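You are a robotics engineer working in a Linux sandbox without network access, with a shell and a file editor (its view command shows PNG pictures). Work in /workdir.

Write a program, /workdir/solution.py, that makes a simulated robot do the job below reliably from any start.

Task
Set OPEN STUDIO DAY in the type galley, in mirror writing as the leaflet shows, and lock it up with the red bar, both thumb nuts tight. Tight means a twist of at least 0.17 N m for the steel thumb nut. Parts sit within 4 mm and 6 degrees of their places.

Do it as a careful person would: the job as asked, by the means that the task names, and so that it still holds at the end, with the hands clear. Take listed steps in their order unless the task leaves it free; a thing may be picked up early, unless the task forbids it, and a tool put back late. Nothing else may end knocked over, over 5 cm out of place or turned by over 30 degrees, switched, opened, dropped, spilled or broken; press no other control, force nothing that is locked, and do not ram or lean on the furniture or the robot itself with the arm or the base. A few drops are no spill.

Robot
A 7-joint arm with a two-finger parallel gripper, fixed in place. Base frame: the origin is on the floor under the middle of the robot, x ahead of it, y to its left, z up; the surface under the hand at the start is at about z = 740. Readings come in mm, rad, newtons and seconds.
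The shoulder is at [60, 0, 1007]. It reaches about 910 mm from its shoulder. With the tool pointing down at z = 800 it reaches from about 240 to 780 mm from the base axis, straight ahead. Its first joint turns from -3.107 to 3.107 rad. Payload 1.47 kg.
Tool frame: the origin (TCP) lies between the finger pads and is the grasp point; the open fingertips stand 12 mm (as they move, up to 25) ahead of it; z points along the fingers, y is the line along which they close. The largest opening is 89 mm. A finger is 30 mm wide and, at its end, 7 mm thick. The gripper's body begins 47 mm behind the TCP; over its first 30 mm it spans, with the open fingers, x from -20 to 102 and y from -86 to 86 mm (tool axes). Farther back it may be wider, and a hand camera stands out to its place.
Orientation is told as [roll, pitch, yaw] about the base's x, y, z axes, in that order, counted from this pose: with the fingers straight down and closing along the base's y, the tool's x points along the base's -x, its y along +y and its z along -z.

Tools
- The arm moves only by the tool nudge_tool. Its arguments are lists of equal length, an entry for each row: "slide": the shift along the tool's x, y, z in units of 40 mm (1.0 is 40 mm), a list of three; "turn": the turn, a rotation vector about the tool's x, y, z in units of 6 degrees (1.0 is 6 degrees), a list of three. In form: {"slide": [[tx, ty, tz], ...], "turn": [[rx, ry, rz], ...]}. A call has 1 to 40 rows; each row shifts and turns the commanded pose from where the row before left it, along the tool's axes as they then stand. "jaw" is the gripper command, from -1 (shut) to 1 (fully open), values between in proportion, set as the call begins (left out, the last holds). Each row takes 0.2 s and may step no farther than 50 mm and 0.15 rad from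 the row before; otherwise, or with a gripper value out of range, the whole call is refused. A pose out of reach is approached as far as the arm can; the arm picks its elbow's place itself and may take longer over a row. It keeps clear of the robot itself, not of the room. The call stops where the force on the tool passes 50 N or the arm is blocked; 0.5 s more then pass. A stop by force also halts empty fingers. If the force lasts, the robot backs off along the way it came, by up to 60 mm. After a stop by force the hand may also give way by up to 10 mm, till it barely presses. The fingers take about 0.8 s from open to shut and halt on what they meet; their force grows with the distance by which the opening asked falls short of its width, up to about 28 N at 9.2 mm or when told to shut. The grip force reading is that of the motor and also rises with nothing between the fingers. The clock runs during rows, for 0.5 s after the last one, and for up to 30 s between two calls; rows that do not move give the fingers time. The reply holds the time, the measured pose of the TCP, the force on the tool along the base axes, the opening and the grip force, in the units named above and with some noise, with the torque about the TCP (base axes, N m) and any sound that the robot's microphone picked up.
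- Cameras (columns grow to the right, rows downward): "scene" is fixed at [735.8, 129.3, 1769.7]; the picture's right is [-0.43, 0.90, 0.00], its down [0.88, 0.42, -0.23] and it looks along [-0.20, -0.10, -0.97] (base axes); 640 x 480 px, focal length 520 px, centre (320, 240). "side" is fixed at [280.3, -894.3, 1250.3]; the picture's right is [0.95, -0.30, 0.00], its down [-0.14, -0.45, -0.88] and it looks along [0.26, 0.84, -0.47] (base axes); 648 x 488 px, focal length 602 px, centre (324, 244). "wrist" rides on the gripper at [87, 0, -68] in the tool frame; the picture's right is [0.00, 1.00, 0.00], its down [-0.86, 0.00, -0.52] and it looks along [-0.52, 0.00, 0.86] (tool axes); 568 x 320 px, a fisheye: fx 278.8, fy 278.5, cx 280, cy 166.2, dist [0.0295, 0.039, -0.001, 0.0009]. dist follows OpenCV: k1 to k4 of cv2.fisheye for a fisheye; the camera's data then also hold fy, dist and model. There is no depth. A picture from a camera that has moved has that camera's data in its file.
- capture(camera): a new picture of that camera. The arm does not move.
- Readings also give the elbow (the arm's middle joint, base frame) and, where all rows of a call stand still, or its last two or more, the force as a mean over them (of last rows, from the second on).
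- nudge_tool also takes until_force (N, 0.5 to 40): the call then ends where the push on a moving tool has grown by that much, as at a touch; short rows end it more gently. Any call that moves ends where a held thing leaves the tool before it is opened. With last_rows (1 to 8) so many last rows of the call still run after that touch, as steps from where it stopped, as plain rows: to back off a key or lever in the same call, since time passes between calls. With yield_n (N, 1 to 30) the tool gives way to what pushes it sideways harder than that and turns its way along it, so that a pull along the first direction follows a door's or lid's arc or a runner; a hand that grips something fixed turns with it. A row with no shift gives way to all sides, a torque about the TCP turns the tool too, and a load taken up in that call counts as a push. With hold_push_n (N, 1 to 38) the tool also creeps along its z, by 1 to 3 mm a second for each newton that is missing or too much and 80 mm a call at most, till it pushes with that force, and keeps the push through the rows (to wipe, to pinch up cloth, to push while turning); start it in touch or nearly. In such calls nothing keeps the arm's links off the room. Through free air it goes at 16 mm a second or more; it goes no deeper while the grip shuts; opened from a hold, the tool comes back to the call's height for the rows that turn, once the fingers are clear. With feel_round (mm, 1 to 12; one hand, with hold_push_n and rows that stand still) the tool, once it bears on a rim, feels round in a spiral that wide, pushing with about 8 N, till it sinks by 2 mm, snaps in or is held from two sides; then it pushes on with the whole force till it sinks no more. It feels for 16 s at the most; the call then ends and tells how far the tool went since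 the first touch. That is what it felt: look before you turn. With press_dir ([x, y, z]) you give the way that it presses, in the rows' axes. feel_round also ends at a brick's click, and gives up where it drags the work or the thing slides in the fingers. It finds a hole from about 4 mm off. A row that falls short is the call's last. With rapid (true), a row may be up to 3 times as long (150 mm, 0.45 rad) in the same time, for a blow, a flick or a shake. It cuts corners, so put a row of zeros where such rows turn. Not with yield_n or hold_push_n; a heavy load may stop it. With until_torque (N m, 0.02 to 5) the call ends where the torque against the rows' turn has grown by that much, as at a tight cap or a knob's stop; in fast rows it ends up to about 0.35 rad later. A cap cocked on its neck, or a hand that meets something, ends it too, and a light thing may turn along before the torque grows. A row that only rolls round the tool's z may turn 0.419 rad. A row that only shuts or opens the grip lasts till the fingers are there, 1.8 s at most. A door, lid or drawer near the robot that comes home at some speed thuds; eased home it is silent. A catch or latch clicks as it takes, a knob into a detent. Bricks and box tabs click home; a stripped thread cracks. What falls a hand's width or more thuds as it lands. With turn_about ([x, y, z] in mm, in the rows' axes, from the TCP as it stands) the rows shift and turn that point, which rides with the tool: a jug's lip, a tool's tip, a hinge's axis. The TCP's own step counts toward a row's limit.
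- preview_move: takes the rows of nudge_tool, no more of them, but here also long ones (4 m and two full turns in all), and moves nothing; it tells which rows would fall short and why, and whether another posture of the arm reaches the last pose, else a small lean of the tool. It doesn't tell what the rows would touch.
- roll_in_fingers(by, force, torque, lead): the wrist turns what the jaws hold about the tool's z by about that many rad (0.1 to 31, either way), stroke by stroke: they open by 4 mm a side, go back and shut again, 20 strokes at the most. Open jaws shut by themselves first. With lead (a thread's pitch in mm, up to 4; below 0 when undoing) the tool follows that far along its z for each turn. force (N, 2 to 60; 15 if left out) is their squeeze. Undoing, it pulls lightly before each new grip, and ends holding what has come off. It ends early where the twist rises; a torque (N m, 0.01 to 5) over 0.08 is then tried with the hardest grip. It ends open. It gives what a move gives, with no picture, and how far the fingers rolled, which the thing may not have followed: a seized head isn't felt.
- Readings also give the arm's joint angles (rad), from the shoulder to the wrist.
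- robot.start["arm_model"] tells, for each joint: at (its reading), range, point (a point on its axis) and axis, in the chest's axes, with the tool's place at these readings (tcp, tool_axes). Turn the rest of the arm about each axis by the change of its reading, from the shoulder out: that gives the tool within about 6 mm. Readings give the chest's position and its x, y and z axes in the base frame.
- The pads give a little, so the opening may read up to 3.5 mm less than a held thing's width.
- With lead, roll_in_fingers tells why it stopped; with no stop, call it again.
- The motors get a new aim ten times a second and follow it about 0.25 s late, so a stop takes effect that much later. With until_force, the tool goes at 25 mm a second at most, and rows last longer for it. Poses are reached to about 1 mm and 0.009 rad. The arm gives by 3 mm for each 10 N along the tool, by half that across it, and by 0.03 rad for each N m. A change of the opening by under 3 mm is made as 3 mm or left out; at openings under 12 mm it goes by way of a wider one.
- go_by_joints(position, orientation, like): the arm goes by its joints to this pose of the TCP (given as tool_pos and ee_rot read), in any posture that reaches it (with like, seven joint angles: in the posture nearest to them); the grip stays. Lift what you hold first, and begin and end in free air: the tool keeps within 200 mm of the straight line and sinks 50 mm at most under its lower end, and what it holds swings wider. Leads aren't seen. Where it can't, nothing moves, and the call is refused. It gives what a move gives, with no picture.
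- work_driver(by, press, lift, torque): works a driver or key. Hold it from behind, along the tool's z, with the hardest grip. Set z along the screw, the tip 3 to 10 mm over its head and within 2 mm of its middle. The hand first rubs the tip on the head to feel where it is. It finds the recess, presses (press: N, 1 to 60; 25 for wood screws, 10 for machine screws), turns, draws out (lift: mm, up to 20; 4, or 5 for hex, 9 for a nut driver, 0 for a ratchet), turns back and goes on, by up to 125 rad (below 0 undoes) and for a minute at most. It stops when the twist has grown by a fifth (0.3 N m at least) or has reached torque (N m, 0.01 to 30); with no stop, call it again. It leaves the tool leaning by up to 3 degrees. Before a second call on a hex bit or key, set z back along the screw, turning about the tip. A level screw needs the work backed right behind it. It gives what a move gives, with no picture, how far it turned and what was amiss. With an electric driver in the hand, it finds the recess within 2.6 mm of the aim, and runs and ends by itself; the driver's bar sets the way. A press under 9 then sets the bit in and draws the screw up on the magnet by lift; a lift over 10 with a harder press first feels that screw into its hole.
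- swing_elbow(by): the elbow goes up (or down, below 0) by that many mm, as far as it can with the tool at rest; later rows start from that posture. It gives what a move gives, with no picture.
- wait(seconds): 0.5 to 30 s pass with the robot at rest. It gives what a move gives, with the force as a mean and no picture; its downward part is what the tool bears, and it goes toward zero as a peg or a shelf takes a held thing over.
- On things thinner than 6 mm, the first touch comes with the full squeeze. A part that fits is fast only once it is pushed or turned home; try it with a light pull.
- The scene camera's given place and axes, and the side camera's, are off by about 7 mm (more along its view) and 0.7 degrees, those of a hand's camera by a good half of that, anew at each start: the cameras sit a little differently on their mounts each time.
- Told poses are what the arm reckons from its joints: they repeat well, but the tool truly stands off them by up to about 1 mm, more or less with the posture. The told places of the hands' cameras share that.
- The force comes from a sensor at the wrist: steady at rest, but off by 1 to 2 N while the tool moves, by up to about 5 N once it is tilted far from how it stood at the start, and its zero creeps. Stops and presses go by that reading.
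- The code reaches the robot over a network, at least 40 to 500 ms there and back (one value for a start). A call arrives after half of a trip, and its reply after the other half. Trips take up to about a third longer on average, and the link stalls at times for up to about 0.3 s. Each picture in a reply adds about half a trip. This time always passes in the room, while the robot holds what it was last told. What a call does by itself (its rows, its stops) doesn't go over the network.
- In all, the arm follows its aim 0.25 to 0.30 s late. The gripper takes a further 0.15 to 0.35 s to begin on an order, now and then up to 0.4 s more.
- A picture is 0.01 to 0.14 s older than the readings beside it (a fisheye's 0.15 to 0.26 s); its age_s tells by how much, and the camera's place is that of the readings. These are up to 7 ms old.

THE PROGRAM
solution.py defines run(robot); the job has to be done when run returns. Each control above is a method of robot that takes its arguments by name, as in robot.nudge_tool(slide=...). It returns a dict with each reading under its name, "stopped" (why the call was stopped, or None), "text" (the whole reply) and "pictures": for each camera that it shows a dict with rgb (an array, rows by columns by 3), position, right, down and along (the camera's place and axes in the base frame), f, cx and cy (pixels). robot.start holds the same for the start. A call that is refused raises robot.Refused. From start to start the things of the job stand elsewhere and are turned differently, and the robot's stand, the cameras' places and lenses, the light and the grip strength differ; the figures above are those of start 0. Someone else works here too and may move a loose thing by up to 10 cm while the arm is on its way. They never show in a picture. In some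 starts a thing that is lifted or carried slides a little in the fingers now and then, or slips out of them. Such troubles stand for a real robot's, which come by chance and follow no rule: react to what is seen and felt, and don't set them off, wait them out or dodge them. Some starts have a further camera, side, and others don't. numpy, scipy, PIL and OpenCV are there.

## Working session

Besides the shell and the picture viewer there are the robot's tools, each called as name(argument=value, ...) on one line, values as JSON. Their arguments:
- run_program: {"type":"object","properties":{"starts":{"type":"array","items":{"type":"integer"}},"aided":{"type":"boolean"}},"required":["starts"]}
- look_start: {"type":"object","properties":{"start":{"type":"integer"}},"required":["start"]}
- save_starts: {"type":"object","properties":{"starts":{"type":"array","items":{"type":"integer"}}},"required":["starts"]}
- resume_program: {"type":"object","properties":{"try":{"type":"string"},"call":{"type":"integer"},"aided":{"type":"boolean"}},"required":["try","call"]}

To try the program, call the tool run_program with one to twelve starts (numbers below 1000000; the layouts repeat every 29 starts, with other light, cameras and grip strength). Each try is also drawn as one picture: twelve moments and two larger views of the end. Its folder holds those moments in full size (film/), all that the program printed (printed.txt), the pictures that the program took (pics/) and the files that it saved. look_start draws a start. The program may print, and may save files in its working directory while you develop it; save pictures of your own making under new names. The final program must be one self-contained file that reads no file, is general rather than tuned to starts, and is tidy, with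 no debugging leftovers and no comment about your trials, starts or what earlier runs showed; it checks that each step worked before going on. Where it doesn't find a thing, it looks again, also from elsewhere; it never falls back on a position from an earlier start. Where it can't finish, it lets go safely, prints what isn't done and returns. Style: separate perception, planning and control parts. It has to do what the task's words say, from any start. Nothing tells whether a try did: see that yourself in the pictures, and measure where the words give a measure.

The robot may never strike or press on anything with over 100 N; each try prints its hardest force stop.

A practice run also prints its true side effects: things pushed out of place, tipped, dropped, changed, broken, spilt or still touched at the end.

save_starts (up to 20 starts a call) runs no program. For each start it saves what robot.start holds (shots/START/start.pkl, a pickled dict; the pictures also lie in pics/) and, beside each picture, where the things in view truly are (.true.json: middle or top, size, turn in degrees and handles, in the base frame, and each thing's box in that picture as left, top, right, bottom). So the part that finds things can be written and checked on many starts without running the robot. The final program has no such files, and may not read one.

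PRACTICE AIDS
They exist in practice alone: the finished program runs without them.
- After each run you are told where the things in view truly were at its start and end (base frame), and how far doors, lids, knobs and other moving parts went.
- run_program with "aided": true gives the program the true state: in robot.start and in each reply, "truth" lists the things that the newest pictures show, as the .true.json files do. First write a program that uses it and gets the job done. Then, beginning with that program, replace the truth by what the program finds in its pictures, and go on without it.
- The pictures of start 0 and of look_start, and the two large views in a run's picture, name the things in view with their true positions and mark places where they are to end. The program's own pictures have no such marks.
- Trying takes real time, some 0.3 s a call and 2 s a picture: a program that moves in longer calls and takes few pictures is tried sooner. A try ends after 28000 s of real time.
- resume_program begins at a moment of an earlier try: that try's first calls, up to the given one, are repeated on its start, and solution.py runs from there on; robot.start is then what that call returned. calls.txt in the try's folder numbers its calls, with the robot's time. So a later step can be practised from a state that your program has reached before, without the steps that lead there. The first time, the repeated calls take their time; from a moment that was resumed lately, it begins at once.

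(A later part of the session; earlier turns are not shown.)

```bash
cd /workdir && cat src/36_bench.py
```

```text
# =============================================================================
# Perception: the bench and what lies on it
# =============================================================================

# Parts that are told apart together: their shapes, and the size and clearness of their spots.
FAMILIES = [([BAR], 20, 0.12), ([NARROW_QUAD, WIDE_QUAD, REGLET], 9, 0.25), (LETTERS, 8, 0.2), ([NUT], 2, 0.15)]


def spins(count, span=math.tau, first=0.0):
    return np.array([rotation(Z * (first + span * i / count)) for i in range(count)])


@functools.cache
def lies(shape):
    """The ways that a part may lie, as rotations: flat, leaning on something, or toppled."""
    if shape is NUT:
        leaning = [spin @ rotation(X * lean) for lean in (0.4, 0.8, 1.2, 1.57, 1.9, 2.7) for spin in spins(18)]
        return np.array([np.eye(3), rotation(X * math.pi), *leaning])
    span = math.pi if len(symmetries(shape)) > 1 else math.tau
    turns = spins(round(span * max(4, shape.radius / 5)), span)
    if shape.radius > 60:
        tilts = [rotation(Y * lean) @ rotation(X * roll) for lean in (-0.1, 0, 0.1) for roll in (-0.5, 0, 0.5, 1.57)]
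    else:
        tilts = [np.eye(3), rotation(X * math.pi), *map(rotation, ring(6) * 0.42), *map(rotation, ring(4) * 1.57)]
    return np.array([turn @ tilt for turn in turns for tilt in tilts])


def twins(body, shape):
    """The distinct poses in which a shape fills about the same box as a body does."""
    turns = []
    for turn in QUARTER_TURNS:
        alike = any(np.allclose(turn @ same, known) for same in symmetries(shape) for known in turns)
        if not alike and np.abs(np.abs(turn) @ shape.size - body.shape.size).max() < 6:
            turns.append(turn)
    return [Body(shape, body.pose @ Pose(turn)) for turn in turns]


def rest_height(shape, R):
    """How high a shape's origin stands over its lowest point."""
    if shape is NUT:
        lean = math.hypot(R[2, 0], R[2, 1])
        return max(drum.radius * lean - R[2, 2] * z for drum in shape.solids for z in (drum.low[2], drum.high[2]))
    return -(shape.corners @ R[2]).min()


def upper_face(R):
    """The axis of a part, with its sign, that points most nearly up."""
    axis = np.argmax(np.abs(R[2]))
    return np.eye(3)[axis] * np.sign(R[2, axis])


def wrongness(shape, up):
    """How many quarter turns a part is from standing as it must, given its axis that points up."""
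    return min(round(angle_between(same @ up, Z) / (math.pi / 2)) for same in symmetries(shape))


@dataclass(eq=False)
class Reading:
    """One way to explain a spot in the pictures."""
    body: Body
    score: float
    edges: float
    sound: bool


@dataclass(eq=False)
class Part(Body):
    views: list
    readings: dict = field(default_factory=dict)
    flat: bool = False
    slot: Slot = None

    @property
    def doubtful(self):
        """Whether the part should be seen from nearer before it is taken."""
        if min(length(view.pose.p - self.pose.p) for view in self.views) < 185:
            return False
        own = self.readings[self.name]
        rival = max((reading.score for reading in self.readings.values() if reading is not own), default=0)
        return not self.flat or wrongness(self.shape, upper_face(self.pose.R)) > 0 or own.edges < 0.6 or rival > 0.9 * own.score


class Bench:
    """What is known of the table and the things on it."""

    def __init__(self):
        self.table = NOMINAL_TABLE
        self.frame = self.galley = self.leaflet = None
        self.mats, self.parts = [], []

    @property
    def things(self):
        return [body for body in (*self.parts, self.galley, self.leaflet) if body]

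    @property
    def missing(self):
        return collections.Counter(STOCK) - collections.Counter(part.name for part in self.parts)

    def ground(self, points):
        """The height of the table, a mat or the galley's bed under each point."""
        heights = np.full(np.shape(points)[:-1], self.table)
        for body, thickness in [*((mat, MAT_THICKNESS) for mat in self.mats), (self.galley, BED_THICKNESS)]:
            heights[np.all(np.abs(body.pose.local(points))[..., :2] < body.shape.high[:2], -1)] += thickness
        return heights

    # ---- the large things

    def _guess(self, shape, views, R, place, reach, cell, count=1):
        patch = Patch(views, unexplained_pixels(views, self.mats if shape is BOARD else []),
                      place + Z * shape.size[1] * R[0, 2, 1] / 3, reach + 1.5 * shape.radius, cell)
        return patch.search(shape, R, np.tile(place, (len(R), 1)), reach, 2, count)

    def find_mats(self, views, place, reach):
        """Finds the two mats. They give the bench's frame: x away from the robot, y along the bench."""
        self.mats = []
        for _ in range(2):
            middle = np.r_[place[:2], self.table + MAT_THICKNESS / 2]
            score, mat = self._guess(BOARD, views, spins(18, math.pi), middle, reach, 8)[0]
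            if score < 0.03 * BOARD.size[0] * BOARD.size[1]:
                return False
            self.mats.append(fit(mat, views, SLIDING, (16, 10, 6, 4, 3)))
        a, b = (mat.pose.p for mat in self.mats)
        middle, away = np.r_[(a + b)[:2] / 2, self.table], np.cross(a - b, Z)
        self.frame = Pose(rotation(Z * bearing(away * np.sign(away @ middle))), middle)
        return length(a - b) > 400

    def find_leaflet(self, views):
        """Finds the leaflet behind the galley or, once it is known, where it stands more exactly."""
        if self.leaflet:
            start, swing, steps = self.leaflet.pose, 0.16, [(32, 3), (8, 2)]
        else:
            start = self.frame @ Pose(rotation(Z * -math.pi / 2) @ rotation(X * LEAFLET_LEAN), [200, 0, 0])
            swing, steps = 1.0, [(170, 4), (50, 3)]
        R, place = spins(round(swing / 0.02), swing, -swing / 2) @ start.R, start.p
        for reach, cell in steps:
            self.leaflet = self._guess(LEAFLET, views, R, place, reach, cell)[0][1]
            place = self.leaflet.pose.p

    def find_galley(self, views, place, reach):
        place = np.r_[place[:2], self.table + BED_THICKNESS]
        views = best_views(views, place, 5, 100)
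        guesses = [fit(body, views, SLIDING, (10, 6, 4, 3), self.parts)
                   for _, body in self._guess(GALLEY, views, spins(72), place, reach, 3, 8)]
        best = max(guesses, key=lambda body: edge_support(body, views, self.parts)[0])
        if edge_support(best, views, self.parts)[0] < 0.35:
            return False
        self._move_galley(best.pose)
        return True

    def _move_galley(self, pose):
        for part in self.parts:
            if part.slot:
                part.pose = pose @ self.galley.pose.inverse() @ part.pose
        self.galley = Body(GALLEY, pose)

    def track_galley(self, views, held=()):
        """Follows small shifts of the galley. False if it is not where it was."""
        others = [*self.parts, *held]
        galley = fit(Body(GALLEY, self.galley.pose), views, SLIDING, (6, 3, 2, 1.5), others)
        support, count = edge_support(galley, views, others)
        if support > 0.35 and count > 25:
            self._move_galley(galley.pose)
        return support > 0.35 and count > 25

    def calibrate(self, camera, views, reaches):
        """Brings the camera's mount, the table's height and all poses into agreement."""
        bodies = [self.galley, *self.parts]
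        calibrate(camera, bodies, views, reaches)
        lows = [body.pose.p[2] - rest_height(body.shape, body.pose.R) for body in self.parts if body.flat]
        rises = [low - self.ground(body.pose.p) for low, body in zip(lows, filter(lambda b: b.flat, self.parts))]
        rise = np.median([self.galley.pose.p[2] - BED_THICKNESS - self.table, *rises])
        self.table += rise
        self.frame = self.frame.shifted(Z * rise)
        level = Pose(rotation(Z * bearing(self.galley.pose.R[:, 0])), np.r_[self.galley.pose.p[:2], self.table + BED_THICKNESS])
        self.galley = fit(Body(GALLEY, level), views, SLIDING, (2, 1.5), self.parts)
        for mat in self.mats:
            mat.pose = mat.pose.shifted(Z * rise)
            fit(mat, views, SLIDING, (6, 3, 2), self.parts)
        for part in self.parts:
            self._settle(part)

    # ---- the parts

    def find_parts(self, views, place, half):
        """Searches the square round a place for the parts that are missing."""
        for shapes, size, least in FAMILIES:
            tried = []
            while any(shape.name in self.missing for shape in shapes):
                unexplained = unexplained_pixels(views, self.things)
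                patch = Patch(views, unexplained, np.r_[place[:2], self.table + 17], half, 2.5)
                spots = [spot for spot in patch.spots(shapes[0].material, size, least)
                         if self._on_bench(spot) and all(length(spot - old) > 8 for old in tried)]
                if not spots or len(tried) > 40:
                    break
                for spot in spots[:16]:
                    if any(np.all(np.abs(part.pose.local(spot)) < part.shape.high + 3) for part in self.parts):
                        tried.append(spot)
                        continue
                    part = self._read(shapes, spot, views, unexplained)
                    if part is None or length(part.pose.p - spot) < part.shape.radius:
                        tried.append(spot)
                    if part:
                        self.parts.append(part)
                        unexplained = unexplained_pixels(views, self.things)
                self._share_names(shapes)

    def _on_bench(self, spot):
        near = min(self.frame.local(mat.corners)[:, 0].min() for mat in self.mats)
        away, along, _ = self.frame.local(spot)
        return near - 70 < away < near + 560 and abs(along) < 640

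    def _read(self, shapes, place, views, unexplained, reach=None):
        """The part that best explains a spot, with how well each of the shapes would."""
        radius = max(shape.radius for shape in shapes)
        views = best_views(views, place, 4, min(radius, 30))
        if len(views) < 2:
            return None
        patch = Patch(views, unexplained, place, 2.7 * radius + 15, 1.0 if radius < 25 else 1.5)
        levels, guesses, runners_up = np.unique(self.ground(place + ring(8) * 20)), [], []
        for shape in shapes:
            R = np.repeat(lies(shape), len(levels), 0)
            p = np.array([[*place[:2], level + rest_height(shape, axes)] for axes, level in zip(R, itertools.cycle(levels))])
            stride = 1 if shape is NUT else 2 + (shape.radius > 60)
            best, *rest = patch.search(shape, R, p, reach or max(12, shape.radius ** 2 / 100), stride, 16)
            guesses.append(best)
            runners_up += rest
        readings = {}

        def weigh(bodies):
            for body in bodies:
                reading = self._judge(fit(body, views, FREE, (4, 3, 2, 2), self.parts), views, unexplained)
                if body.name not in readings or reading.score > readings[body.name].score:
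                    readings[body.name] = reading
            return max(readings.values(), key=lambda reading: reading.score)

        best = weigh(body for _, body in guesses + sorted(runners_up, key=lambda guess: -guess[0])[:15 if NUT in shapes else 7])
        if best.edges > 0.25:
            rivals = [twin for shape in shapes for twin in twins(best.body, shape)]
            best = weigh(sorted(rivals, key=lambda twin: -colour_support(twin, views[:2], unexplained)[0])[:8])
        return Part(best.body.shape, best.body.pose, views, readings) if best.sound else None

    def _judge(self, body, views, unexplained):
        colour, area = colour_support(body, views, unexplained)
        edges, count = edge_support(body, views, self.parts)
        lift = body.pose.p[2] - rest_height(body.shape, body.pose.R) - self.table
        enough = edges > 0.45 if body.shape is NUT else edges > 0.35 and colour > 0.2 * area
        outline_area = 8 * count * body.shape.spacing
        return Reading(body, (colour + (edges - 0.3) * outline_area) / len(views), edges, enough and count > 25 and -4 < lift < 32)

    def _share_names(self, shapes):
        """Gives each loose part of a family the name that suits it, no name more often than it is in stock."""
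        names = collections.Counter(name for name in STOCK if SHAPES[name] in shapes)
        names = list((names - collections.Counter(part.name for part in self.parts if part.slot)).elements())
        loose = [part for part in self.parts if part.shape in shapes and not part.slot]
        scores = np.array([[part.readings[name].score for name in names] for part in loose]).reshape(len(loose), len(names))
        named = dict(zip(*linear_sum_assignment(-scores)))
        for index, part in enumerate(loose):
            if index not in named:
                self.parts.remove(part)
                continue
            body = part.readings[names[named[index]]].body
            if body.shape is not part.shape:
                part.shape, part.pose = body.shape, body.pose
            self._settle(part)

    def _settle(self, part):
        """If a part all but lies flat on the ground under it, fits it as doing so."""
        shape, pose = part.shape, part.pose
        tilt = rotation_between(pose.R @ upper_face(pose.R), Z)
        level = Pose(tilt @ pose.R, np.r_[pose.p[:2], self.ground(pose.p) + rest_height(shape, tilt @ pose.R)])
        part.flat = np.abs(level(shape.corners) - part.corners)[:, 2].max() < 3.0
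        if part.flat:
            part.pose = level
            fit(part, part.views, SLIDING, (3, 2), self.things)

    # ---- keeping track

    def confirm(self, part, views, held=()):
        """Fits a part to fresh views. False if they do not show it about where it was, None if they miss it."""
        others = [thing for thing in (*self.things, *held) if thing is not part]
        along = np.r_[part.pose.R[:, 0], 0, 0, 0]
        starts = [along * by for by in (range(-48, 49, 6) if part.shape.radius > 60 and not part.slot else [0])]
        if part.flat:
            pose, edges, count = refit(part, views, SLIDING, others, starts)
        else:
            pose = refit(part, [*views, *part.views], FREE, others, starts)[0]
            edges, count = edge_support(Body(part.shape, pose), views, others)
        colour, area = colour_support(Body(part.shape, pose), views, unexplained_pixels(views, self._near(part, others)))
        log("confirm", part.name, part.flat, edges, count, colour / area, area, part.pose.distance(pose))
        if count < 20:
            return None
        if edges < (0.3 if part.slot else 0.42) or (part.shape is not NUT and area > 100 and colour < 0.15 * area):
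            return False
        part.pose = pose
        return True

    @staticmethod
    def _near(part, bodies):
        return [body for body in bodies if body.shape is not LEAFLET and body.shape is not GALLEY
                and length(body.pose.p - part.pose.p) < body.shape.radius + part.shape.radius + 15]

    def review(self, views, parts):
        """Brings those of some parts that the views show up to date, and forgets those that are gone."""
        for part in list(parts):
            near = [view for view in best_views(views, part.pose.p, 3, min(part.shape.radius, 30))
                    if length(view.pose.p - part.pose.p) < 380]
            if near and self.confirm(part, near) is False:
                self.parts.remove(part)

    def read_again(self, part, views):
        """Reads a part anew from near views; it is forgotten if they do not show it."""
        self.parts.remove(part)
        shapes = next(shapes for shapes, _, _ in FAMILIES if part.shape in shapes)
        found = self._read(shapes, part.pose.p, views, unexplained_pixels(views, self.things))
        if found:
            self.parts.append(found)
            self._share_names(shapes)

    def held_pose(self, part, view):
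        """Where a picture shows a part that should be between the fingers; None if it does not."""
        x, y, z = view.tool.R.T
        none, others = np.zeros(3), [thing for thing in self.things if thing is not part]
        freedom = np.array([[*x, *none], [*z, *none], [*none, *y], [*none, *z]]).T
        reach = range(-24, 25, 6) if part.shape.radius > 60 else [0]
        pose, edges, count = refit(part, [view], freedom, others, [freedom @ [by, 0, 0, 0] for by in reach])
        log("held", part.name, edges, count, view.tool.local(pose.p) - view.tool.local(part.pose.p), rotation_vector(pose.R @ part.pose.R.T) @ view.tool.R)
        if edges < 0.5:
            slides = itertools.product((0, -5, 5, -10, 10), (0, -4, 4, 8), (0, -0.2, 0.2, -0.4, 0.4), [0])
            pose, edges, count = refit(part, [view], freedom, others, [freedom @ slide for slide in slides])
            log("held again", part.name, edges, count, view.tool.local(pose.p) - view.tool.local(part.pose.p), rotation_vector(pose.R @ part.pose.R.T) @ view.tool.R)
        return pose if edges > 0.35 and count > 15 else None

    def offset(self, part):
        """How far a set part is from its place: a shift in the galley's frame, and an angle."""
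        pose = self.galley.pose.inverse() @ part.pose
        if part.shape is NUT:
            return pose.p - part.slot.place, angle_between(pose.R[:, 2], Z)
        return pose.p - part.slot.place, min(length(rotation_vector(pose.R @ same)) for same in symmetries(part.shape))

    def strays(self):
        """Loose parts that lie in the galley or lean into it."""
        def intrudes(part):
            x, y, _ = self.galley.pose.local(part.pose(part.shape.probes[0])).T
            return np.any((np.abs(x) < 104) & (np.abs(y) < 92))
        return [part for part in self.parts if not part.slot and intrudes(part)]
```

```bash
cd /workdir && cat src/40_kinematics.py src/42_clearance.py src/44_grips.py src/46_planner.py
```

```text
# =============================================================================
# Planning: the arm
# =============================================================================


class Kinematics:
    """Joint angles for tool poses, with the elbow held at its highest."""

    ELBOW_SWING = 2

    def __init__(self, start):
        model = start["arm_model"]
        chest = Pose(np.array(start["chest axes"]).T, start["chest position"])
        self.rest = np.array(model["at"])
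        self.limits = np.array(model["range"])
        self.points = chest(model["point"])
        self.axes = unit(np.array(model["axis"]) @ chest.R.T)
        self.tool = chest @ Pose(np.array(model["tool_axes"]).T, model["tcp"])
        self.shoulder = self.points[0]

    def forward(self, q):
        """Tool axes and places, and the joints' axes and places, for rows of joint angles."""
        R, p = np.tile(np.eye(3), (len(q), 1, 1)), np.zeros((len(q), 3))
        axes, points = [], []
        for axis, point, angle in zip(self.axes, self.points, (q - self.rest).T):
            axes.append(R @ axis)
            points.append(R @ point + p)
            R = R @ Rotation.from_rotvec(np.outer(angle, axis)).as_matrix()
            p = points[-1] - R @ point
        return R @ self.tool.R, R @ self.tool.p + p, np.stack(axes, 1), np.stack(points, 1)

    def solve(self, poses):
        """Joint angles for each pose, and whether they reach it."""
        goal_R = np.array([pose.R for pose in poses])
        goal_p = np.array([pose.p for pose in poses])
        q = np.tile([0.0, 0.3, 0.0, 1.8, 0.0, 1.0, 0.0], (len(poses), 1))
        q[:, 0] = [bearing(pose.p - 200 * pose.R[:, 2] - self.shoulder) for pose in poses]
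        q[:, 6] = [wrap(base + math.pi - yaw_and_lean(R)[0]) for base, R in zip(q[:, 0], goal_R)]
        for _ in range(25):
            R, p, axes, points = self.forward(q)
            turn = Rotation.from_matrix(goal_R @ R.transpose(0, 2, 1)).as_rotvec()
            error = np.hstack([(goal_p - p) / 300, turn])
            if np.abs(error).max() < 1e-3:
                break
            J = np.concatenate([np.cross(axes, p[:, None] - points) / 300, axes], 2)
            J[:, self.ELBOW_SWING] = 0
            gain = np.linalg.solve(J.transpose(0, 2, 1) @ J + 1e-4 * np.eye(6), error[..., None])
            step = (J @ gain)[..., 0]
            q += step / np.maximum(1, np.abs(step).max(1, keepdims=True) / 0.4)
        q[:, 6] = wrap(q[:, 6])
        return q, np.abs(error).max(1) < 3e-3

    def strain(self, poses):
        """How awkward each pose is for the arm: 0 is easy, infinite is out of the question."""
        q, reached = self.solve(poses)
        elbow, forearm, wrist, roll = q[:, 3], np.abs(q[:, 4]), q[:, 5], np.abs(q[:, 6])
        possible = (reached & (elbow > 0.62) & (elbow < 3.0) & (forearm < 2.2) & (wrist < 2.8)
                    & (wrist > 0.1 + 0.2 * np.minimum(forearm, 1.0)) & (np.abs(q[:, 1]) < 1.7))
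        cost = (2.0 * np.maximum(0, 1.0 - elbow) + 3.0 * np.maximum(0, 0.5 - wrist)
                + 2.5 * np.maximum(0, roll - 2.6) + 0.5 * np.maximum(0, forearm - 1.0))
        return np.where(possible, cost, np.inf)

    def path(self, start, goal, step, roll=None):
        """Poses along the straight way to the goal, turning the way that the last joint allows."""
        (yaw, lean), (goal_yaw, goal_lean) = yaw_and_lean(start.R), yaw_and_lean(goal.R)
        turn = wrap(goal_yaw - yaw)
        swing = wrap(bearing(goal.p - self.shoulder) - bearing(start.p - self.shoulder))
        if abs(turn - swing) > 0.05:
            first, last = self.solve([start, goal])[0][:, 6]
            first = first if roll is None else roll + wrap(first - roll)
            if abs(first + wrap(last - first)) > math.pi + 0.25:
                turn += math.tau * round((first - last + swing - turn) / math.tau)
        count = math.ceil(max(length(goal.p - start.p) / step, (abs(turn) + length(goal_lean - lean)) / 0.14, 1))
        return [Pose(tool_axes(yaw + turn * t, lean + (goal_lean - lean) * t), start.p + (goal.p - start.p) * t)
                for t in np.arange(1, count + 1) / count]


# =============================================================================
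# Planning: clearance
# =============================================================================

AMPLE = 12.0


def boxes(bodies):
    """The axes, centres and half sizes of all the bodies' solids."""
    solids = [(body.pose, solid) for body in bodies for solid in body.shape.solids]
    return (np.array([pose.R for pose, _ in solids]),
            np.array([pose((solid.low + solid.high) / 2) for pose, solid in solids]),
            np.array([(solid.high - solid.low) / 2 for _, solid in solids]))


def box_gaps(axes, offset, half, other_half):
    """The widest gap along any separating axis; axes and offset give each other box in its partner's frame."""
    own, other = np.broadcast_to(np.eye(3), axes.shape), axes.transpose(0, 2, 1)
    ways = np.hstack([own, other, unit(np.cross(own[:, :, None], other[:, None])).reshape(-1, 9, 3)])
    gaps = (np.abs(ways @ offset[..., None]) - np.abs(ways) @ half[..., None]
            - np.abs(ways @ axes) @ other_half[..., None])
    return gaps.max((1, 2))


def clearance(rig, poses, obstacles):
    """For each pose, the least gap between the obstacles and the bodies that ride on it."""
    least = np.full(len(poses), AMPLE)
    if not obstacles or not poses:
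        return least
    (R, centre, half), (fixed_R, fixed_centre, fixed_half) = boxes(rig), boxes(obstacles)
    turns, places = np.array([pose.R for pose in poses]), np.array([pose.p for pose in poses])
    R, centre = turns[:, None] @ R, centre @ turns.transpose(0, 2, 1) + places[:, None]
    extent, fixed_extent = dot(np.abs(R), half[:, None]), dot(np.abs(fixed_R), fixed_half[:, None])
    near = np.abs(centre[:, :, None] - fixed_centre) < extent[:, :, None] + fixed_extent + AMPLE
    n, m, k = np.nonzero(near.all(-1))
    inward = R[n, m].transpose(0, 2, 1)
    offset = dot(inward, (fixed_centre[k] - centre[n, m])[:, None])
    np.minimum.at(least, n, box_gaps(inward @ fixed_R[k], offset, half[m], fixed_half[k]))
    return least


def lowest(rig, pose):
    """The height of the lowest point of the bodies that ride on a pose."""
    R, centre, half = boxes(rig)
    return np.min(pose(centre)[:, 2] - dot(np.abs(pose.R[2] @ R), half))


def bare_hand(opening=0.0, spread=0.0):
    return [Body(hand(opening, spread), Pose())]


def moving_hand(widest):
    """The room that the hand takes at any opening up to the widest."""
    return bare_hand(17, max(0, widest - 17) / 2)


# =============================================================================
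# Planning: grips
# =============================================================================

STEEPEST_PITCH, STEEPEST_ROLL = math.radians(62), math.radians(38)


@dataclass(eq=False)
class Grip:
    """A way to hold a part: the tool's pose in the part's frame."""
    hold: Pose
    width: float
    cost: float = 0.0


def spin_choices(shape):
    """The turns that make no odds to a part."""
    return spins(12) if shape is NUT else symmetries(shape)


def grip_axes(part):
    """Tool axes, in the part's frame, that close on two opposite faces and come from above."""
    up = part.pose.R[2]
    if part.shape is NUT:
        closings = spins(12, first=bearing(up) + math.pi / 2) @ X
    else:
        closings = [side * way for way, size in zip(np.eye(3), part.shape.size) for side in (1, -1) if size < 70]
    for closing in closings:
        if abs(closing @ up) < math.sin(STEEPEST_ROLL):
            square = Z if abs(closing[2]) < 0.5 else X
            for pitch in np.arange(36) * math.tau / 36:
                approach = rotation(closing * pitch) @ square
                if -approach @ up > math.cos(STEEPEST_PITCH):
                    yield np.array([np.cross(closing, approach), closing, approach]).T


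def grips_along(shape, axes):
    """The grips with these tool axes in which the pads cover enough of the part, the firmest first."""
    body, closing = shape.solids[0], axes[:, 1]
    if shape is NUT:
        width, area, asides = 2 * NUT_RADIUS, 20 * NUT_HEAD, [0]
        marks = np.outer(spaced(body.low[2], body.high[2], 0.3), Z)
    else:
        width = shape.size @ np.abs(closing)
        area = np.prod(body.high - body.low) / ((body.high - body.low) @ np.abs(closing))
        asides = np.arange(-44, 45, 4) if shape.radius > 60 else np.arange(-12, 13, 1.5)
        grid = [[0] if abs(closing[i]) > 0.5 else spaced(body.low[i], body.high[i], 0.75) for i in range(3)]
        marks = np.stack(np.meshgrid(*grid), -1).reshape(-1, 3)
    across, _, deep = (marks @ axes).T
    grips = []
    for aside in asides:
        between = deep[np.abs(across - aside) < 15]
        for tip in (between.min() + np.arange(6.5, 23, 1.5) if len(between) else []):
            covered = area * np.sum(between < tip) / len(marks)
            if covered > 90 and tip < between.max() + 6:
                hold = Pose(axes, axes @ [aside, 0, tip - fingertip(width)])
                grips.append(Grip(hold, width, 120 / min(covered, 330) + abs(aside) / 30))
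    return sorted(grips, key=lambda grip: grip.cost)


def tightness(gap):
    """The cost of passing something this closely."""
    return np.where(gap > 0.9, 1.2 / np.maximum(gap, 0.9) ** 1.5, np.inf)


# =============================================================================
# Planning: what to do next, and the ways there
# =============================================================================

TAKING_SPREAD, RELEASE_SPREAD, SHUT_HALF_THICKNESS = 3.5, 2.5, 6.2
SIDE_GAP, TYPE_SETBACK, REGLET_SETBACK, BAR_DROP, NUT_GRIP_DEPTH = 3.0, 14.0, 19.0, 10.5, 8.3
TABLE_TOP = Shape("table", [Block([-2000, -2000, -100], [2000, 2000, 0])])
LEAFLET_ROOM = Shape("leaflet", [Block([-220, -5, -70], [220, 310, 5])])


@dataclass(eq=False)
class Transfer:
    """Take a part with a grip and set it down at a pose."""
    part: Part
    grip: Grip
    goal: Pose
    cost: float


class Planner:
    def __init__(self, bench, kinematics, camera):
        self.bench, self.kinematics, self.camera = bench, kinematics, camera

    def obstacles(self, without=()):
        bench = self.bench
        bodies = [Body(TABLE_TOP, Pose(None, Z * bench.table)), *bench.mats, *bench.parts, bench.galley,
                  bench.leaflet and Body(LEAFLET_ROOM, bench.leaflet.pose)]
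        return [body for body in bodies if body and body not in without]

    def ease(self, rig, poses, without=()):
        """The cost of each pose for the arm and for the room that it leaves."""
        return self.kinematics.strain(poses) + tightness(clearance(rig, poses, self.obstacles(without)))

    # ---- ways through the air

    def flying_height(self, without=()):
        tops = [part.corners[:, 2].max() for part in self.bench.parts if part not in without]
        return max([self.bench.table + 36, *tops]) + 12

    def route(self, start, goal, rig, without=()):
        """Waypoints that rise over everything, pass the leaflet and stay within reach."""
        obstacles, height = self.obstacles(without), self.flying_height(without)
        frame = self.bench.frame
        for extra, detour in itertools.product((0, 30, 80, 160), (False, True)):
            ends = [pose.shifted(Z * max(0, height + extra - lowest(rig, pose))) for pose in (start, goal)]
            vias = [Pose(tool_axes(yaw_and_lean(end.R)[0]), np.r_[frame([-40, 0.8 * frame.local(end.p)[1], 0])[:2], end.p[2]])
                    for end in ends if detour]
            points = [ends[0], *vias, ends[1]]
            poses = [pose for a, b in itertools.pairwise(points) for pose in self.kinematics.path(a, b, 25)]
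            least = min(6, *clearance(rig, ends, obstacles)) - 0.5
            if clearance(rig, poses, obstacles).min() > least and np.isfinite(self.kinematics.strain(poses[::2])).all():
                break
        else:
            raise Setback("found no free way")
        return [point for point, onward in itertools.pairwise([*points, goal])
                if max(point.distance(onward)) > 0.01 and max(point.distance(start)) > 0.01] + [goal]

    def viewpoints(self, target, distance, count=1, yaw=None, pitch=0.25):
        """Tool poses from which the hand's camera sees a place, each from another side."""
        outward = bearing(target - self.kinematics.shoulder)
        yaw = outward + math.pi if yaw is None else yaw
        sight = self.camera.mount.R @ [0, -math.sin(0.18), math.cos(0.18)]
        rig, poses, costs = moving_hand(FULL_OPENING), [], []
        for turn, tip, lean in itertools.product((0, 0.3, -0.3, 0.7, -0.7, 1.2, -1.2, 1.8, -1.8, 2.5, -2.5),
                                                 (0, -0.25, 0.25, 0.5), (0, 0.35, 0.7)):
            R = tool_axes(yaw + turn, heading(outward - math.pi / 2) * lean) @ rotation(Y * (pitch + tip))
            pose = Pose(R, target - R @ (self.camera.mount.p + sight * distance))
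            poses.append(pose.shifted(Z * max(0, self.flying_height() + 14 - lowest(rig, pose))))
            costs.append(0.4 * abs(turn) + 1.5 * (abs(tip) + lean))
        sides = unit([pose(self.camera.mount.p) - target for pose in poses])
        costs += self.kinematics.strain(poses) + np.where(sides[:, 2] > 0.5, 0, np.inf)
        costs[clearance(rig, poses, self.obstacles()) < AMPLE - 1] = np.inf
        chosen = []
        while len(chosen) < count and np.isfinite(costs.min()):
            chosen.append(poses[costs.argmin()])
            costs = costs + 4 * np.maximum(0, 0.75 - np.linalg.norm(sides - sides[costs.argmin()], axis=1))
        return chosen

    # ---- taking a part

    def takings(self, part, wanted=lambda axes: True, without=()):
        """For each set of tool axes, the grips that are free where the part lies, with their costs."""
        choices = [axes for axes in grip_axes(part) if wanted(axes)]
        if not choices:
            return
        strains = self.kinematics.strain([part.pose @ Pose(axes, -25 * axes[:, 2]) for axes in choices])
        leans = [angle_between(part.pose.R @ axes[:, 2], -Z) for axes in choices]
        obstacles = self.obstacles([part, *without])
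        for cost, axes in sorted(zip(strains + leans, choices), key=lambda choice: choice[0]):
            grips = grips_along(part.shape, axes) if np.isfinite(cost) else []
            if grips:
                poses = [part.pose @ grip.hold for grip in grips]
                costs = cost + tightness(clearance(bare_hand(grips[0].width, TAKING_SPREAD), poses, obstacles) - 0.6)
                free = [Grip(grip.hold, grip.width, grip.cost + more) for grip, more in zip(grips, costs) if np.isfinite(more)]
                if free:
                    yield sorted(free, key=lambda grip: grip.cost)

    def taking_spread(self, part, grip):
        """How far the fingers may stand off the part as they come down; None if they have no room."""
        for spread, least in ((9, 2.5), (6, 2), (4.5, 1.5), (TAKING_SPREAD, 0.5)):
            if clearance(bare_hand(grip.width, spread), [part.pose @ grip.hold], self.obstacles([part]))[0] > least:
                return spread
        return None

    def burden(self, part):
        """A loose part that rests on this one, if there is any."""
        lifted = [part.pose.shifted(Z * rise) for rise in (6, 15, 25)]
        slim = [Body(block("core", part.shape.size - 3, PLAIN), Pose())]
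        return next((other for other in self.bench.parts if other is not part and not other.slot
                     and not other.flat and other.pose.p[2] > part.pose.p[2]
                     and clearance(slim, lifted, [other]).min() <= 0), None)

    def neighbours(self, part):
        """The loose parts near a part, the nearest first."""
        rig = [Body(block("reach", part.shape.size + 50, PLAIN), Pose())]
        gaps = {other: clearance(rig, [part.pose], [other])[0] for other in self.bench.parts
                if other is not part and not other.slot}
        return sorted((other for other in gaps if gaps[other] < AMPLE), key=lambda other: length(other.pose.p - part.pose.p))

    # ---- setting it in the galley

    def landing(self, slot):
        """Where a part is set down, in the galley's frame, and the gap that this leaves on its right."""
        if slot.shape is NUT:
            return np.r_[slot.place[:2], STUD_HEIGHT + NUT.high[2]], 0.0
        if slot.shape is BAR:
            return slot.place + Z * BAR_DROP, 0.0
        size, right, back = slot.shape.size, INNER_HALF_WIDTH, HEAD_WALL
        for part in self.bench.parts:
            if part.slot and part.slot.line <= slot.line:
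                x, y, _ = self.bench.galley.pose.local(part.pose.p) - part.shape.size / 2
                right, back = (min(right, x), back) if part.slot.line == slot.line else (right, min(back, y))
        gap = min(SIDE_GAP, (right + INNER_HALF_WIDTH - size[0]) / 2)
        setback = REGLET_SETBACK if slot.shape is REGLET else TYPE_SETBACK
        return [right - gap, back - setback, 0] + size * [-0.5, -0.5, 0.5], gap

    def setting_costs(self, slot, turn, grips, part):
        """What it costs to set a part in its slot, turned so, with each of some grips of the same axes."""
        place, gap = self.landing(slot)
        ends = [place] if slot.ends_line else [place, place + X * gap]
        rig, obstacles = bare_hand(grips[0].width, RELEASE_SPREAD), self.obstacles([part])
        poses = [[self.bench.galley.pose @ Pose(turn, end) @ grip.hold for grip in grips] for end in ends]
        costs = tightness(np.min([clearance(rig, row, obstacles) for row in poses], 0))
        if slot.shape is NUT:
            costs += [np.inf if NUT.high[2] - grip.hold([0, 0, fingertip(grip.width)])[2] > NUT_GRIP_DEPTH else 0 for grip in grips]
        if slot.shape is BAR:
            costs += [2.0 * (grip.hold.local(BAR.corners)[:, 0].max() > 84) for grip in grips]
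        return costs + self.kinematics.strain(poses[0][:1])

    def setting(self, part, slot):
        """The best way to take a part straight to its slot with the tool upright, or None."""
        def suits(turn, axes):
            return (turn @ axes)[2, 2] < -0.999 and (part.shape is NUT or abs((turn @ axes)[1, 1]) > 0.999)

        turns, plans = spin_choices(part.shape), []
        for grips in itertools.islice(self.takings(part, lambda axes: any(suits(turn, axes) for turn in turns)), 4):
            for turn in (turn for turn in turns if suits(turn, grips[0].hold.R)):
                costs = self.setting_costs(slot, turn, grips, part) + [grip.cost for grip in grips]
                goal = self.bench.galley.pose @ Pose(turn, self.landing(slot)[0])
                grip = grips[costs.argmin()]
                plans.append(Transfer(part, grip, goal, costs.min() + self._swing(part.pose @ grip.hold, goal @ grip.hold)))
        return min((plan for plan in plans if np.isfinite(plan.cost)), key=lambda plan: plan.cost, default=None)

    def _swing(self, start, goal):
        return 0.1 * abs(np.diff(self.kinematics.solve([start, goal])[0][:, 6])[0])

    # ---- laying it down elsewhere, the right way up

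    def free_spots(self, part):
        """Level places within easy reach that lie far from all else, the best first."""
        bench = self.bench
        extent = bench.frame.local(np.vstack([mat.corners for mat in bench.mats]))
        grid = np.meshgrid(*(spaced(extent[:, i].min() + 30, extent[:, i].max() - 30, 16) for i in (0, 1)), [0])
        spots = bench.frame(np.stack(grid, -1).reshape(-1, 3))
        spots[:, 2] = bench.ground(spots)
        reach = np.linalg.norm((spots - self.kinematics.shoulder)[:, :2], axis=1)
        level = np.all(bench.ground(spots[:, None] + ring(12) * 38) == spots[:, 2:], 1)
        room = np.min([np.linalg.norm(np.maximum(np.abs(body.pose.local(spots + 8 * Z) - (body.shape.low + body.shape.high) / 2)
                                                 - body.shape.size / 2, 0), axis=1)
                       for body in bench.things if body is not part], 0)
        worth = (np.minimum(room, 40 + 1.5 * part.shape.radius) - 0.04 * np.linalg.norm(spots - part.pose.p, axis=1)
                 - 0.3 * np.maximum(np.abs(reach - 470) - 90, 0))
        chosen = []
        for index in np.argsort(-worth):
            if level[index] and room[index] > 25 and all(length(spots[index] - spot) > 45 for spot in chosen):
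                chosen.append(spots[index])
        return chosen[:7]

    def _lyings(self, shape, axes):
        """Ways to lay down a part that is held with these axes: its rotation, the face then up, and a cost."""
        closing, approach = axes[:, 1], axes[:, 2]
        square = Z if abs(closing[2]) < 0.5 else X
        for quarter in range(4):
            up = rotation(closing * quarter * math.pi / 2) @ square
            for short in (0, 0.13, 0.26) if shape.size @ np.abs(up) < 50 else ():
                held_up = rotation(unit(np.cross(up, -approach)) * short) @ up
                lean = angle_between(held_up, -approach)
                if lean < STEEPEST_PITCH and (short == 0 or lean > 0.3):
                    yield rotation_between(held_up, Z), up, lean + 3.5 * short

    def laying(self, part, grips, spots, worst):
        """The best way to lay a part down with one of some grips of the same axes, or None."""
        shape, plans = part.shape, []
        rig, obstacles = bare_hand(grips[0].width, 5), self.obstacles([part])
        margin = [Body(block("margin", shape.size + 24, PLAIN), Pose())]
        things = [body for body in self.bench.things if body is not part]
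        for R, up, cost in self._lyings(shape, grips[0].hold.R):
            if wrongness(shape, up) > worst:
                continue
            goals = [Pose(spin @ R, spot + Z * rest_height(shape, R)) for spot in spots for spin in spins(16)]
            ranks = np.repeat(np.arange(len(spots)), 16)
            level = [np.ptp(self.bench.ground(goal(margin[0].shape.corners))) == 0 and self._on_table(goal(shape.corners)) for goal in goals]
            ahead = [goal @ grips[0].hold for goal in goals]
            costs = (cost + 0.1 * ranks + self.kinematics.strain(ahead) + np.where(level, 0, np.inf)
                     + tightness(clearance(margin, goals, things)))
            for index in np.argsort(costs)[:24]:
                if np.isfinite(costs[index]):
                    each = tightness(clearance(rig, [goals[index] @ grip.hold for grip in grips], obstacles) - 0.6)
                    each += [grip.cost for grip in grips]
                    if np.isfinite(each.min()):
                        plans.append(Transfer(part, grips[each.argmin()], goals[index], costs[index] + each.min()))
                        break
        return min(plans, key=lambda plan: plan.cost, default=None)

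    def _on_table(self, points):
        extent = self.bench.frame.local(np.vstack([mat.corners for mat in self.bench.mats]))[:, :2]
        points = self.bench.frame.local(points)[:, :2]
        return np.all((points > extent.min(0) + 10) & (points < extent.max(0) - 10))

    def relaying(self, part, righting):
        """The best way to move a part to a free place, with righting a quarter turn nearer to upright."""
        worst = wrongness(part.shape, upper_face(part.pose.R)) - righting
        spots, best = self.free_spots(part), None
        for grips in self.takings(part, lambda axes: any(wrongness(part.shape, up) <= worst for _, up, _ in self._lyings(part.shape, axes))):
            if best and best.cost < grips[0].cost + 0.3:
                break
            plan = self.laying(part, grips, spots, worst)
            if plan and (best is None or plan.cost < best.cost):
                best = plan
        return best

    # ---- strokes with the shut fingers, and the turning of the nuts

    def stroke(self, tips, way, pushed):
        """Tool poses that lead the shut fingers' broad face through some points, or None; it faces `way`."""
        options = []
        for half_turn in (0, math.pi):
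            R = tool_axes(bearing(way) + math.pi / 2 + half_turn)
            poses = [Pose(R, tip - way * SHUT_HALF_THICKNESS + Z * fingertip(0)) for tip in tips]
            cost = (self.ease(bare_hand(), poses[:1])[0] + self.ease(bare_hand(), poses, pushed).max())
            options.append((cost, poses))
        return [poses for cost, poses in sorted(options, key=lambda option: option[0]) if np.isfinite(cost)]

    def closing_stroke(self, part):
        """Strokes that push a set part, and what stands behind it, up to the head of the galley."""
        galley, size = self.bench.galley.pose, part.shape.size
        x, y, _ = galley.local(part.pose.p)
        x, height = np.clip(x, 19 - INNER_HALF_WIDTH, INNER_HALF_WIDTH - 19), max(6, size[2] - 9.5)
        front = min(galley.local(other.corners)[:, 1].min() for other in self.bench.parts if other.slot)
        tips = galley([[x, front - 4, height], [x, part.slot.place[1] - size[1] / 2 + 1.2, height]])
        return self.stroke(tips, galley.R[:, 1], [other for other in self.bench.parts if other.slot])

    def tipping_stroke(self, part):
        """Strokes that roll a long part from its side onto its foot."""
        size, up, strokes = part.shape.size, upper_face(part.pose.R), []
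        high, broad = size @ np.abs(up), size @ np.abs(np.cross(up, X))
        things = [body for body in self.bench.things if body is not part]
        for way in (side * unit(np.cross(Z, part.pose.R[:, 0])) for side in (1, -1)):
            pivot, arm = part.pose.p + way * broad / 2 - Z * high / 2, Z * (high - 3) - way * broad
            room = Body(block("room", (size[0] + 10, broad + 2 * high + 10, 4), PLAIN), Pose())
            floor = Pose(rotation(Z * bearing(part.pose.R[:, 0])), pivot + way * (high - broad / 2) + Z * 3)
            if clearance([room], [floor], things)[0] > 0 and np.ptp(self.bench.ground(floor(room.shape.corners))) == 0:
                turns = np.linspace(0, math.atan2(broad, high) + 0.4, 14)
                tips = [pivot + arm - 4 * way, *(pivot + rotation(np.cross(Z, way) * turn) @ arm for turn in turns)]
                strokes += self.stroke(tips, way, [part])
        return strokes

    def free_arc(self, slot):
        """The yaw at which to begin each screwing stroke on a stud, and the stroke's angle."""
        top = self.bench.galley.pose(slot.place) + Z * (NUT.high[2] + fingertip(2 * NUT_RADIUS))
        yaws = bearing(top - self.kinematics.shoulder) + math.pi - np.linspace(-2.7, 2.7, 37)
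        poses = [Pose(tool_axes(yaw), top) for yaw in yaws]
        free = np.isfinite(self.kinematics.strain(poses))
        free &= clearance(bare_hand(2 * NUT_RADIUS, 7), poses, [Body(LEAFLET_ROOM, self.bench.leaflet.pose)]) > 8
        arcs = [(last - first, -abs(first + last - 36), first) for first in range(37)
                for last in range(first + 4, min(first + 18, 37)) if free[first:last + 1].all()]
        if not arcs:
            raise Setback("there is no room to turn the nut")
        steps, _, first = max(arcs)
        return yaws[first], steps * (yaws[0] - yaws[1])
```

```bash
cd /workdir && cat src/50_arm.py src/52_scout.py
```

```text
# =============================================================================
# Control: the arm
# =============================================================================


class Arm:
    """Moves the tool to poses in the base frame and keeps track of the commanded pose."""

    ROW_SHIFT, ROW_TURN, MAX_ROWS = 40.0, math.radians(6), 40
    FELL_SHORT = "out of reach, approached as far as the arm can"

    def __init__(self, robot):
        self.robot = robot
        self.kinematics = Kinematics(robot.start)
        self.reply = robot.start
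        self.aim = self.pose

    @property
    def pose(self):
        turn = Rotation.from_euler("xyz", self.reply["ee_rot"]).as_matrix()
        return Pose(turn @ POINTING_DOWN, self.reply["tool_pos"])

    @property
    def joints(self):
        return np.array(self.reply["joint angles"])

    @property
    def opening(self):
        return self.reply["gripper_width"]

    @property
    def force(self):
        return np.array(self.reply.get("mean force", self.reply["force"]))

    def follow(self, poses, **options):
        """Runs through the poses, a row each. True if they all ran without a stop."""
        for first in range(0, len(poses), self.MAX_ROWS):
            chain = [self.aim] + poses[first:first + self.MAX_ROWS]
            steps = [a.inverse() @ b for a, b in itertools.pairwise(chain)]
            self.reply = self.robot.nudge_tool(
                slide=[(step.p / self.ROW_SHIFT).tolist() for step in steps],
                turn=[(rotation_vector(step.R) / self.ROW_TURN).tolist() for step in steps],
                **options)
            off, turned = self.pose.distance(chain[-1])
            if self.reply["stopped"] or self.FELL_SHORT in self.reply or off > 8 or turned > 0.08:
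                self.aim = self._aim_after_stop(chain)
                return False
            self.aim = chain[-1]
        return True

    def _aim_after_stop(self, chain):
        pose, first, last = self.pose, chain[0], chain[-1]
        if first.distance(last)[1] > 1e-6 or pose.distance(last)[1] > 0.05:
            return pose
        way = unit(last.p - first.p)
        on_line = first.p + way * np.dot(pose.p - first.p, way)
        return Pose(last.R, on_line if length(on_line - pose.p) < 2.5 else pose.p)

    def path(self, goal, step):
        return self.kinematics.path(self.aim, goal, step, self.joints[6])

    def move(self, goal, step=40.0, rest=0, **options):
        """A straight move through free air; rest adds rows for the arm to come to a stand."""
        for _ in range(3):
            if self.follow(self.path(goal, step) + [goal] * rest, **options):
                return
            if self.reply["stopped"]:
                break
            self.raise_elbow()
        raise Setback(f"the arm stopped short: {self.reply['stopped'] or 'out of reach'}")

    def settle(self, goal, points=((0, 0, 0),), within=0.4):
        """Moves to the goal and works off what the joints' friction leaves at some points of the tool's frame."""
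        self.move(goal, step=15, rest=1)
        for _ in range(4):
            miss = goal(points) - self.pose(points)
            log("  settle", goal.p - self.pose.p, rotation_vector(goal.R @ self.pose.R.T))
            if np.abs(miss[:, :2]).max() < within and np.abs(miss[:, 2]).max() < 1.0:
                break
            turn = rotation_vector(goal.R @ self.pose.R.T)
            if not self.follow([self.aim.shifted(0.7 * (goal.p - self.pose.p)).turned(0.7 * turn)] * 2):
                break

    def probe(self, shift, force, step=2.0):
        """Moves by a shift unless the tool touches something. True if it went all the way."""
        return self.follow(self.path(self.aim.shifted(shift), step), until_force=force)

    def roll(self, by, **options):
        self.reply = self.robot.roll_in_fingers(by=by, **options)
        self.aim = self.pose
        return self.reply["fingers rolled"]

    def raise_elbow(self):
        try:
            self.reply = self.robot.swing_elbow(by=150)
        except self.robot.Refused:
            return
        if self.pose.distance(self.aim)[0] > 2:
            self.aim = self.pose

    def tidy_posture(self):
        if abs(self.joints[Kinematics.ELBOW_SWING]) > 0.6 and abs(self.joints[6]) < 2.4:
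            self.raise_elbow()

    def go_by_joints(self, goal):
        """Goes to the goal in the plain elbow-up posture."""
        angles = Rotation.from_matrix(goal.R @ POINTING_DOWN).as_euler("xyz")
        self.reply = self.robot.go_by_joints(
            position=goal.p.tolist(), orientation=angles.tolist(),
            like=self.kinematics.solve([goal])[0][0].tolist())
        off, turned = self.pose.distance(goal)
        self.aim = goal if off < 3 and turned < 0.03 else self.pose

    def set_opening(self, width, rows=1):
        self.follow([self.aim] * rows, jaw=float(np.clip(2 * width / FULL_OPENING - 1, -1, 1)))


# =============================================================================
# Control: looking
# =============================================================================

LOOKING_OPENING = 20.0

# Sweeps over the bench: the camera's distance, and rows of (depth, pitch, places along the bench).
SURVEY = 255, [(-90, 0.2, (-400, -200, 0, 200, 400)), (110, 0.35, (400, 200, 0, -200, -400))]
NEAR_SURVEY = 215, [(-150, 0.4, range(-480, 481, 160)), (0, 0.4, range(480, -481, -160)),
                    (150, 0.4, range(-480, 481, 160)), (270, 0.5, (480, 320, -320, -480))]


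class Scout:
    """Takes pictures and keeps the model of the bench true to them."""

    def __init__(self, robot, arm, bench):
        self.robot, self.arm, self.bench = robot, arm, bench
        self.camera = Camera(robot.start["pictures"]["wrist"], arm.pose)
        self.planner = Planner(bench, arm.kinematics, self.camera)

    def look(self):
        picture = self.robot.capture(camera="wrist")["pictures"]["wrist"]
        return View(self.camera, picture, self.arm.pose, self.arm.opening)

    def fly(self, goal, opening):
        """Takes the empty hand to a pose, and sets its opening once it is up."""
        arm = self.arm
        rise = self.planner.flying_height() - lowest(moving_hand(arm.opening), arm.aim)
        if rise > 0.5:
            arm.move(arm.aim.shifted(Z * rise), step=20)
        arm.tidy_posture()
        if abs(arm.opening - opening) > 1.5:
            arm.set_opening(opening)
        for pose in self.planner.route(arm.aim, goal, moving_hand(opening)):
            arm.move(pose, rest=pose is goal)

    def look_at(self, place, distance, count=1, **preference):
        views = []
        for pose in self.planner.viewpoints(place, distance, count, **preference):
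            self.fly(pose, LOOKING_OPENING)
            views.append(self.look())
        return views

    def sweep(self, distance, rows):
        frame = self.bench.frame
        facing = bearing(frame.R[:, 0]) + math.pi
        return [view for depth, pitch, places in rows for along in places
                for view in self.look_at(frame([depth, along, 0]), distance, yaw=facing + along / 1250, pitch=pitch)]

    def find_bench(self):
        """Finds the mats and the leaflet, and gives the view from above that shows them."""
        arm, bench = self.arm, self.bench
        picture = self.robot.start["pictures"]["scene"]
        fixed = Camera(picture, Pose())
        for aside in (0.9, -0.9, 0):
            if bench.find_mats([View(fixed, picture)], (450, 0), 620):
                bench.find_leaflet([View(fixed, picture)])
                self._go_high(self.planner.viewpoints(bench.frame.p, 490, yaw=bearing(bench.frame.R[:, 0]) + math.pi, pitch=0.27)[0])
                overview = self.look()
                if bench.find_mats([overview], bench.frame.p, 400):
                    return overview
            self._go_high(Pose(tool_axes(aside + math.pi), heading(aside) * 330 + Z * 1120))
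            picture = self.robot.capture(camera="scene")["pictures"]["scene"]
        raise Setback("the mats are not to be seen")

    def _go_high(self, goal):
        arm = self.arm
        arm.move(arm.aim.shifted(Z * max(0, 1090 - arm.aim.p[2])))
        try:
            arm.go_by_joints(goal)
        except self.robot.Refused:
            pass
        arm.move(goal, rest=1)

    def survey(self):
        """Finds everything, and calibrates the hand's camera on the way."""
        bench = self.bench
        views = [self.find_bench(), *self.sweep(*SURVEY)]
        if not bench.find_galley(views, bench.frame.p, 170):
            self.find_galley()
        bench.calibrate(self.camera, views, (6, 4, 3, 2))
        bench.find_leaflet(best_views(views, bench.leaflet.pose([0, 65, 0]), 4, 60))
        bench.find_parts(views, bench.frame.p, 620)
        bench.calibrate(self.camera, views, (3, 2, 2, 1.5))

    def find_galley(self):
        bench = self.bench
        place = bench.galley.pose.p if bench.galley else bench.frame.p
        for distance, reach in ((300, 130), (400, 260)):
            if bench.find_galley(self.look_at(place, distance, 3), place, reach):
                return
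        raise Setback("the galley is not to be seen")

    def search(self, place=None):
        """Looks for missing parts: round a place, then over the bench, then from nearer."""
        bench = self.bench
        if place is not None:
            place = np.r_[place[:2], bench.table + 15]
            self._update(self.look_at(place, 230, 3), place, 190)
        for sweep in (SURVEY, NEAR_SURVEY):
            if bench.missing:
                self._update(self.sweep(*sweep), bench.frame.p, 620)

    def _update(self, views, place, half):
        bench = self.bench
        if length(bench.galley.pose.p - place) < half + 80 and not bench.track_galley(views):
            self.find_galley()
        bench.review(views, [part for part in bench.parts if length(part.pose.p - place) < half])
        bench.find_parts(views, place, half)

    def inspect(self, part):
        """Reads a part again from near by."""
        views = self.look_at(part.pose.p, 165, 3)
        self.bench.read_again(part, views)
        if part.name in self.bench.missing:
            self.search(part.pose.p)

    def check_forme(self, count=1):
        """Looks at the galley from above and brings it and what is set in it up to date."""
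        bench = self.bench
        views = self.look_at(bench.galley.pose.p, 225, count, pitch=0.4, yaw=None)
        if not bench.track_galley(views):
            self.find_galley()
            views = self.look_at(bench.galley.pose.p, 225, count, pitch=0.4)
        bench.review(views, [part for part in bench.parts if part.slot])
```

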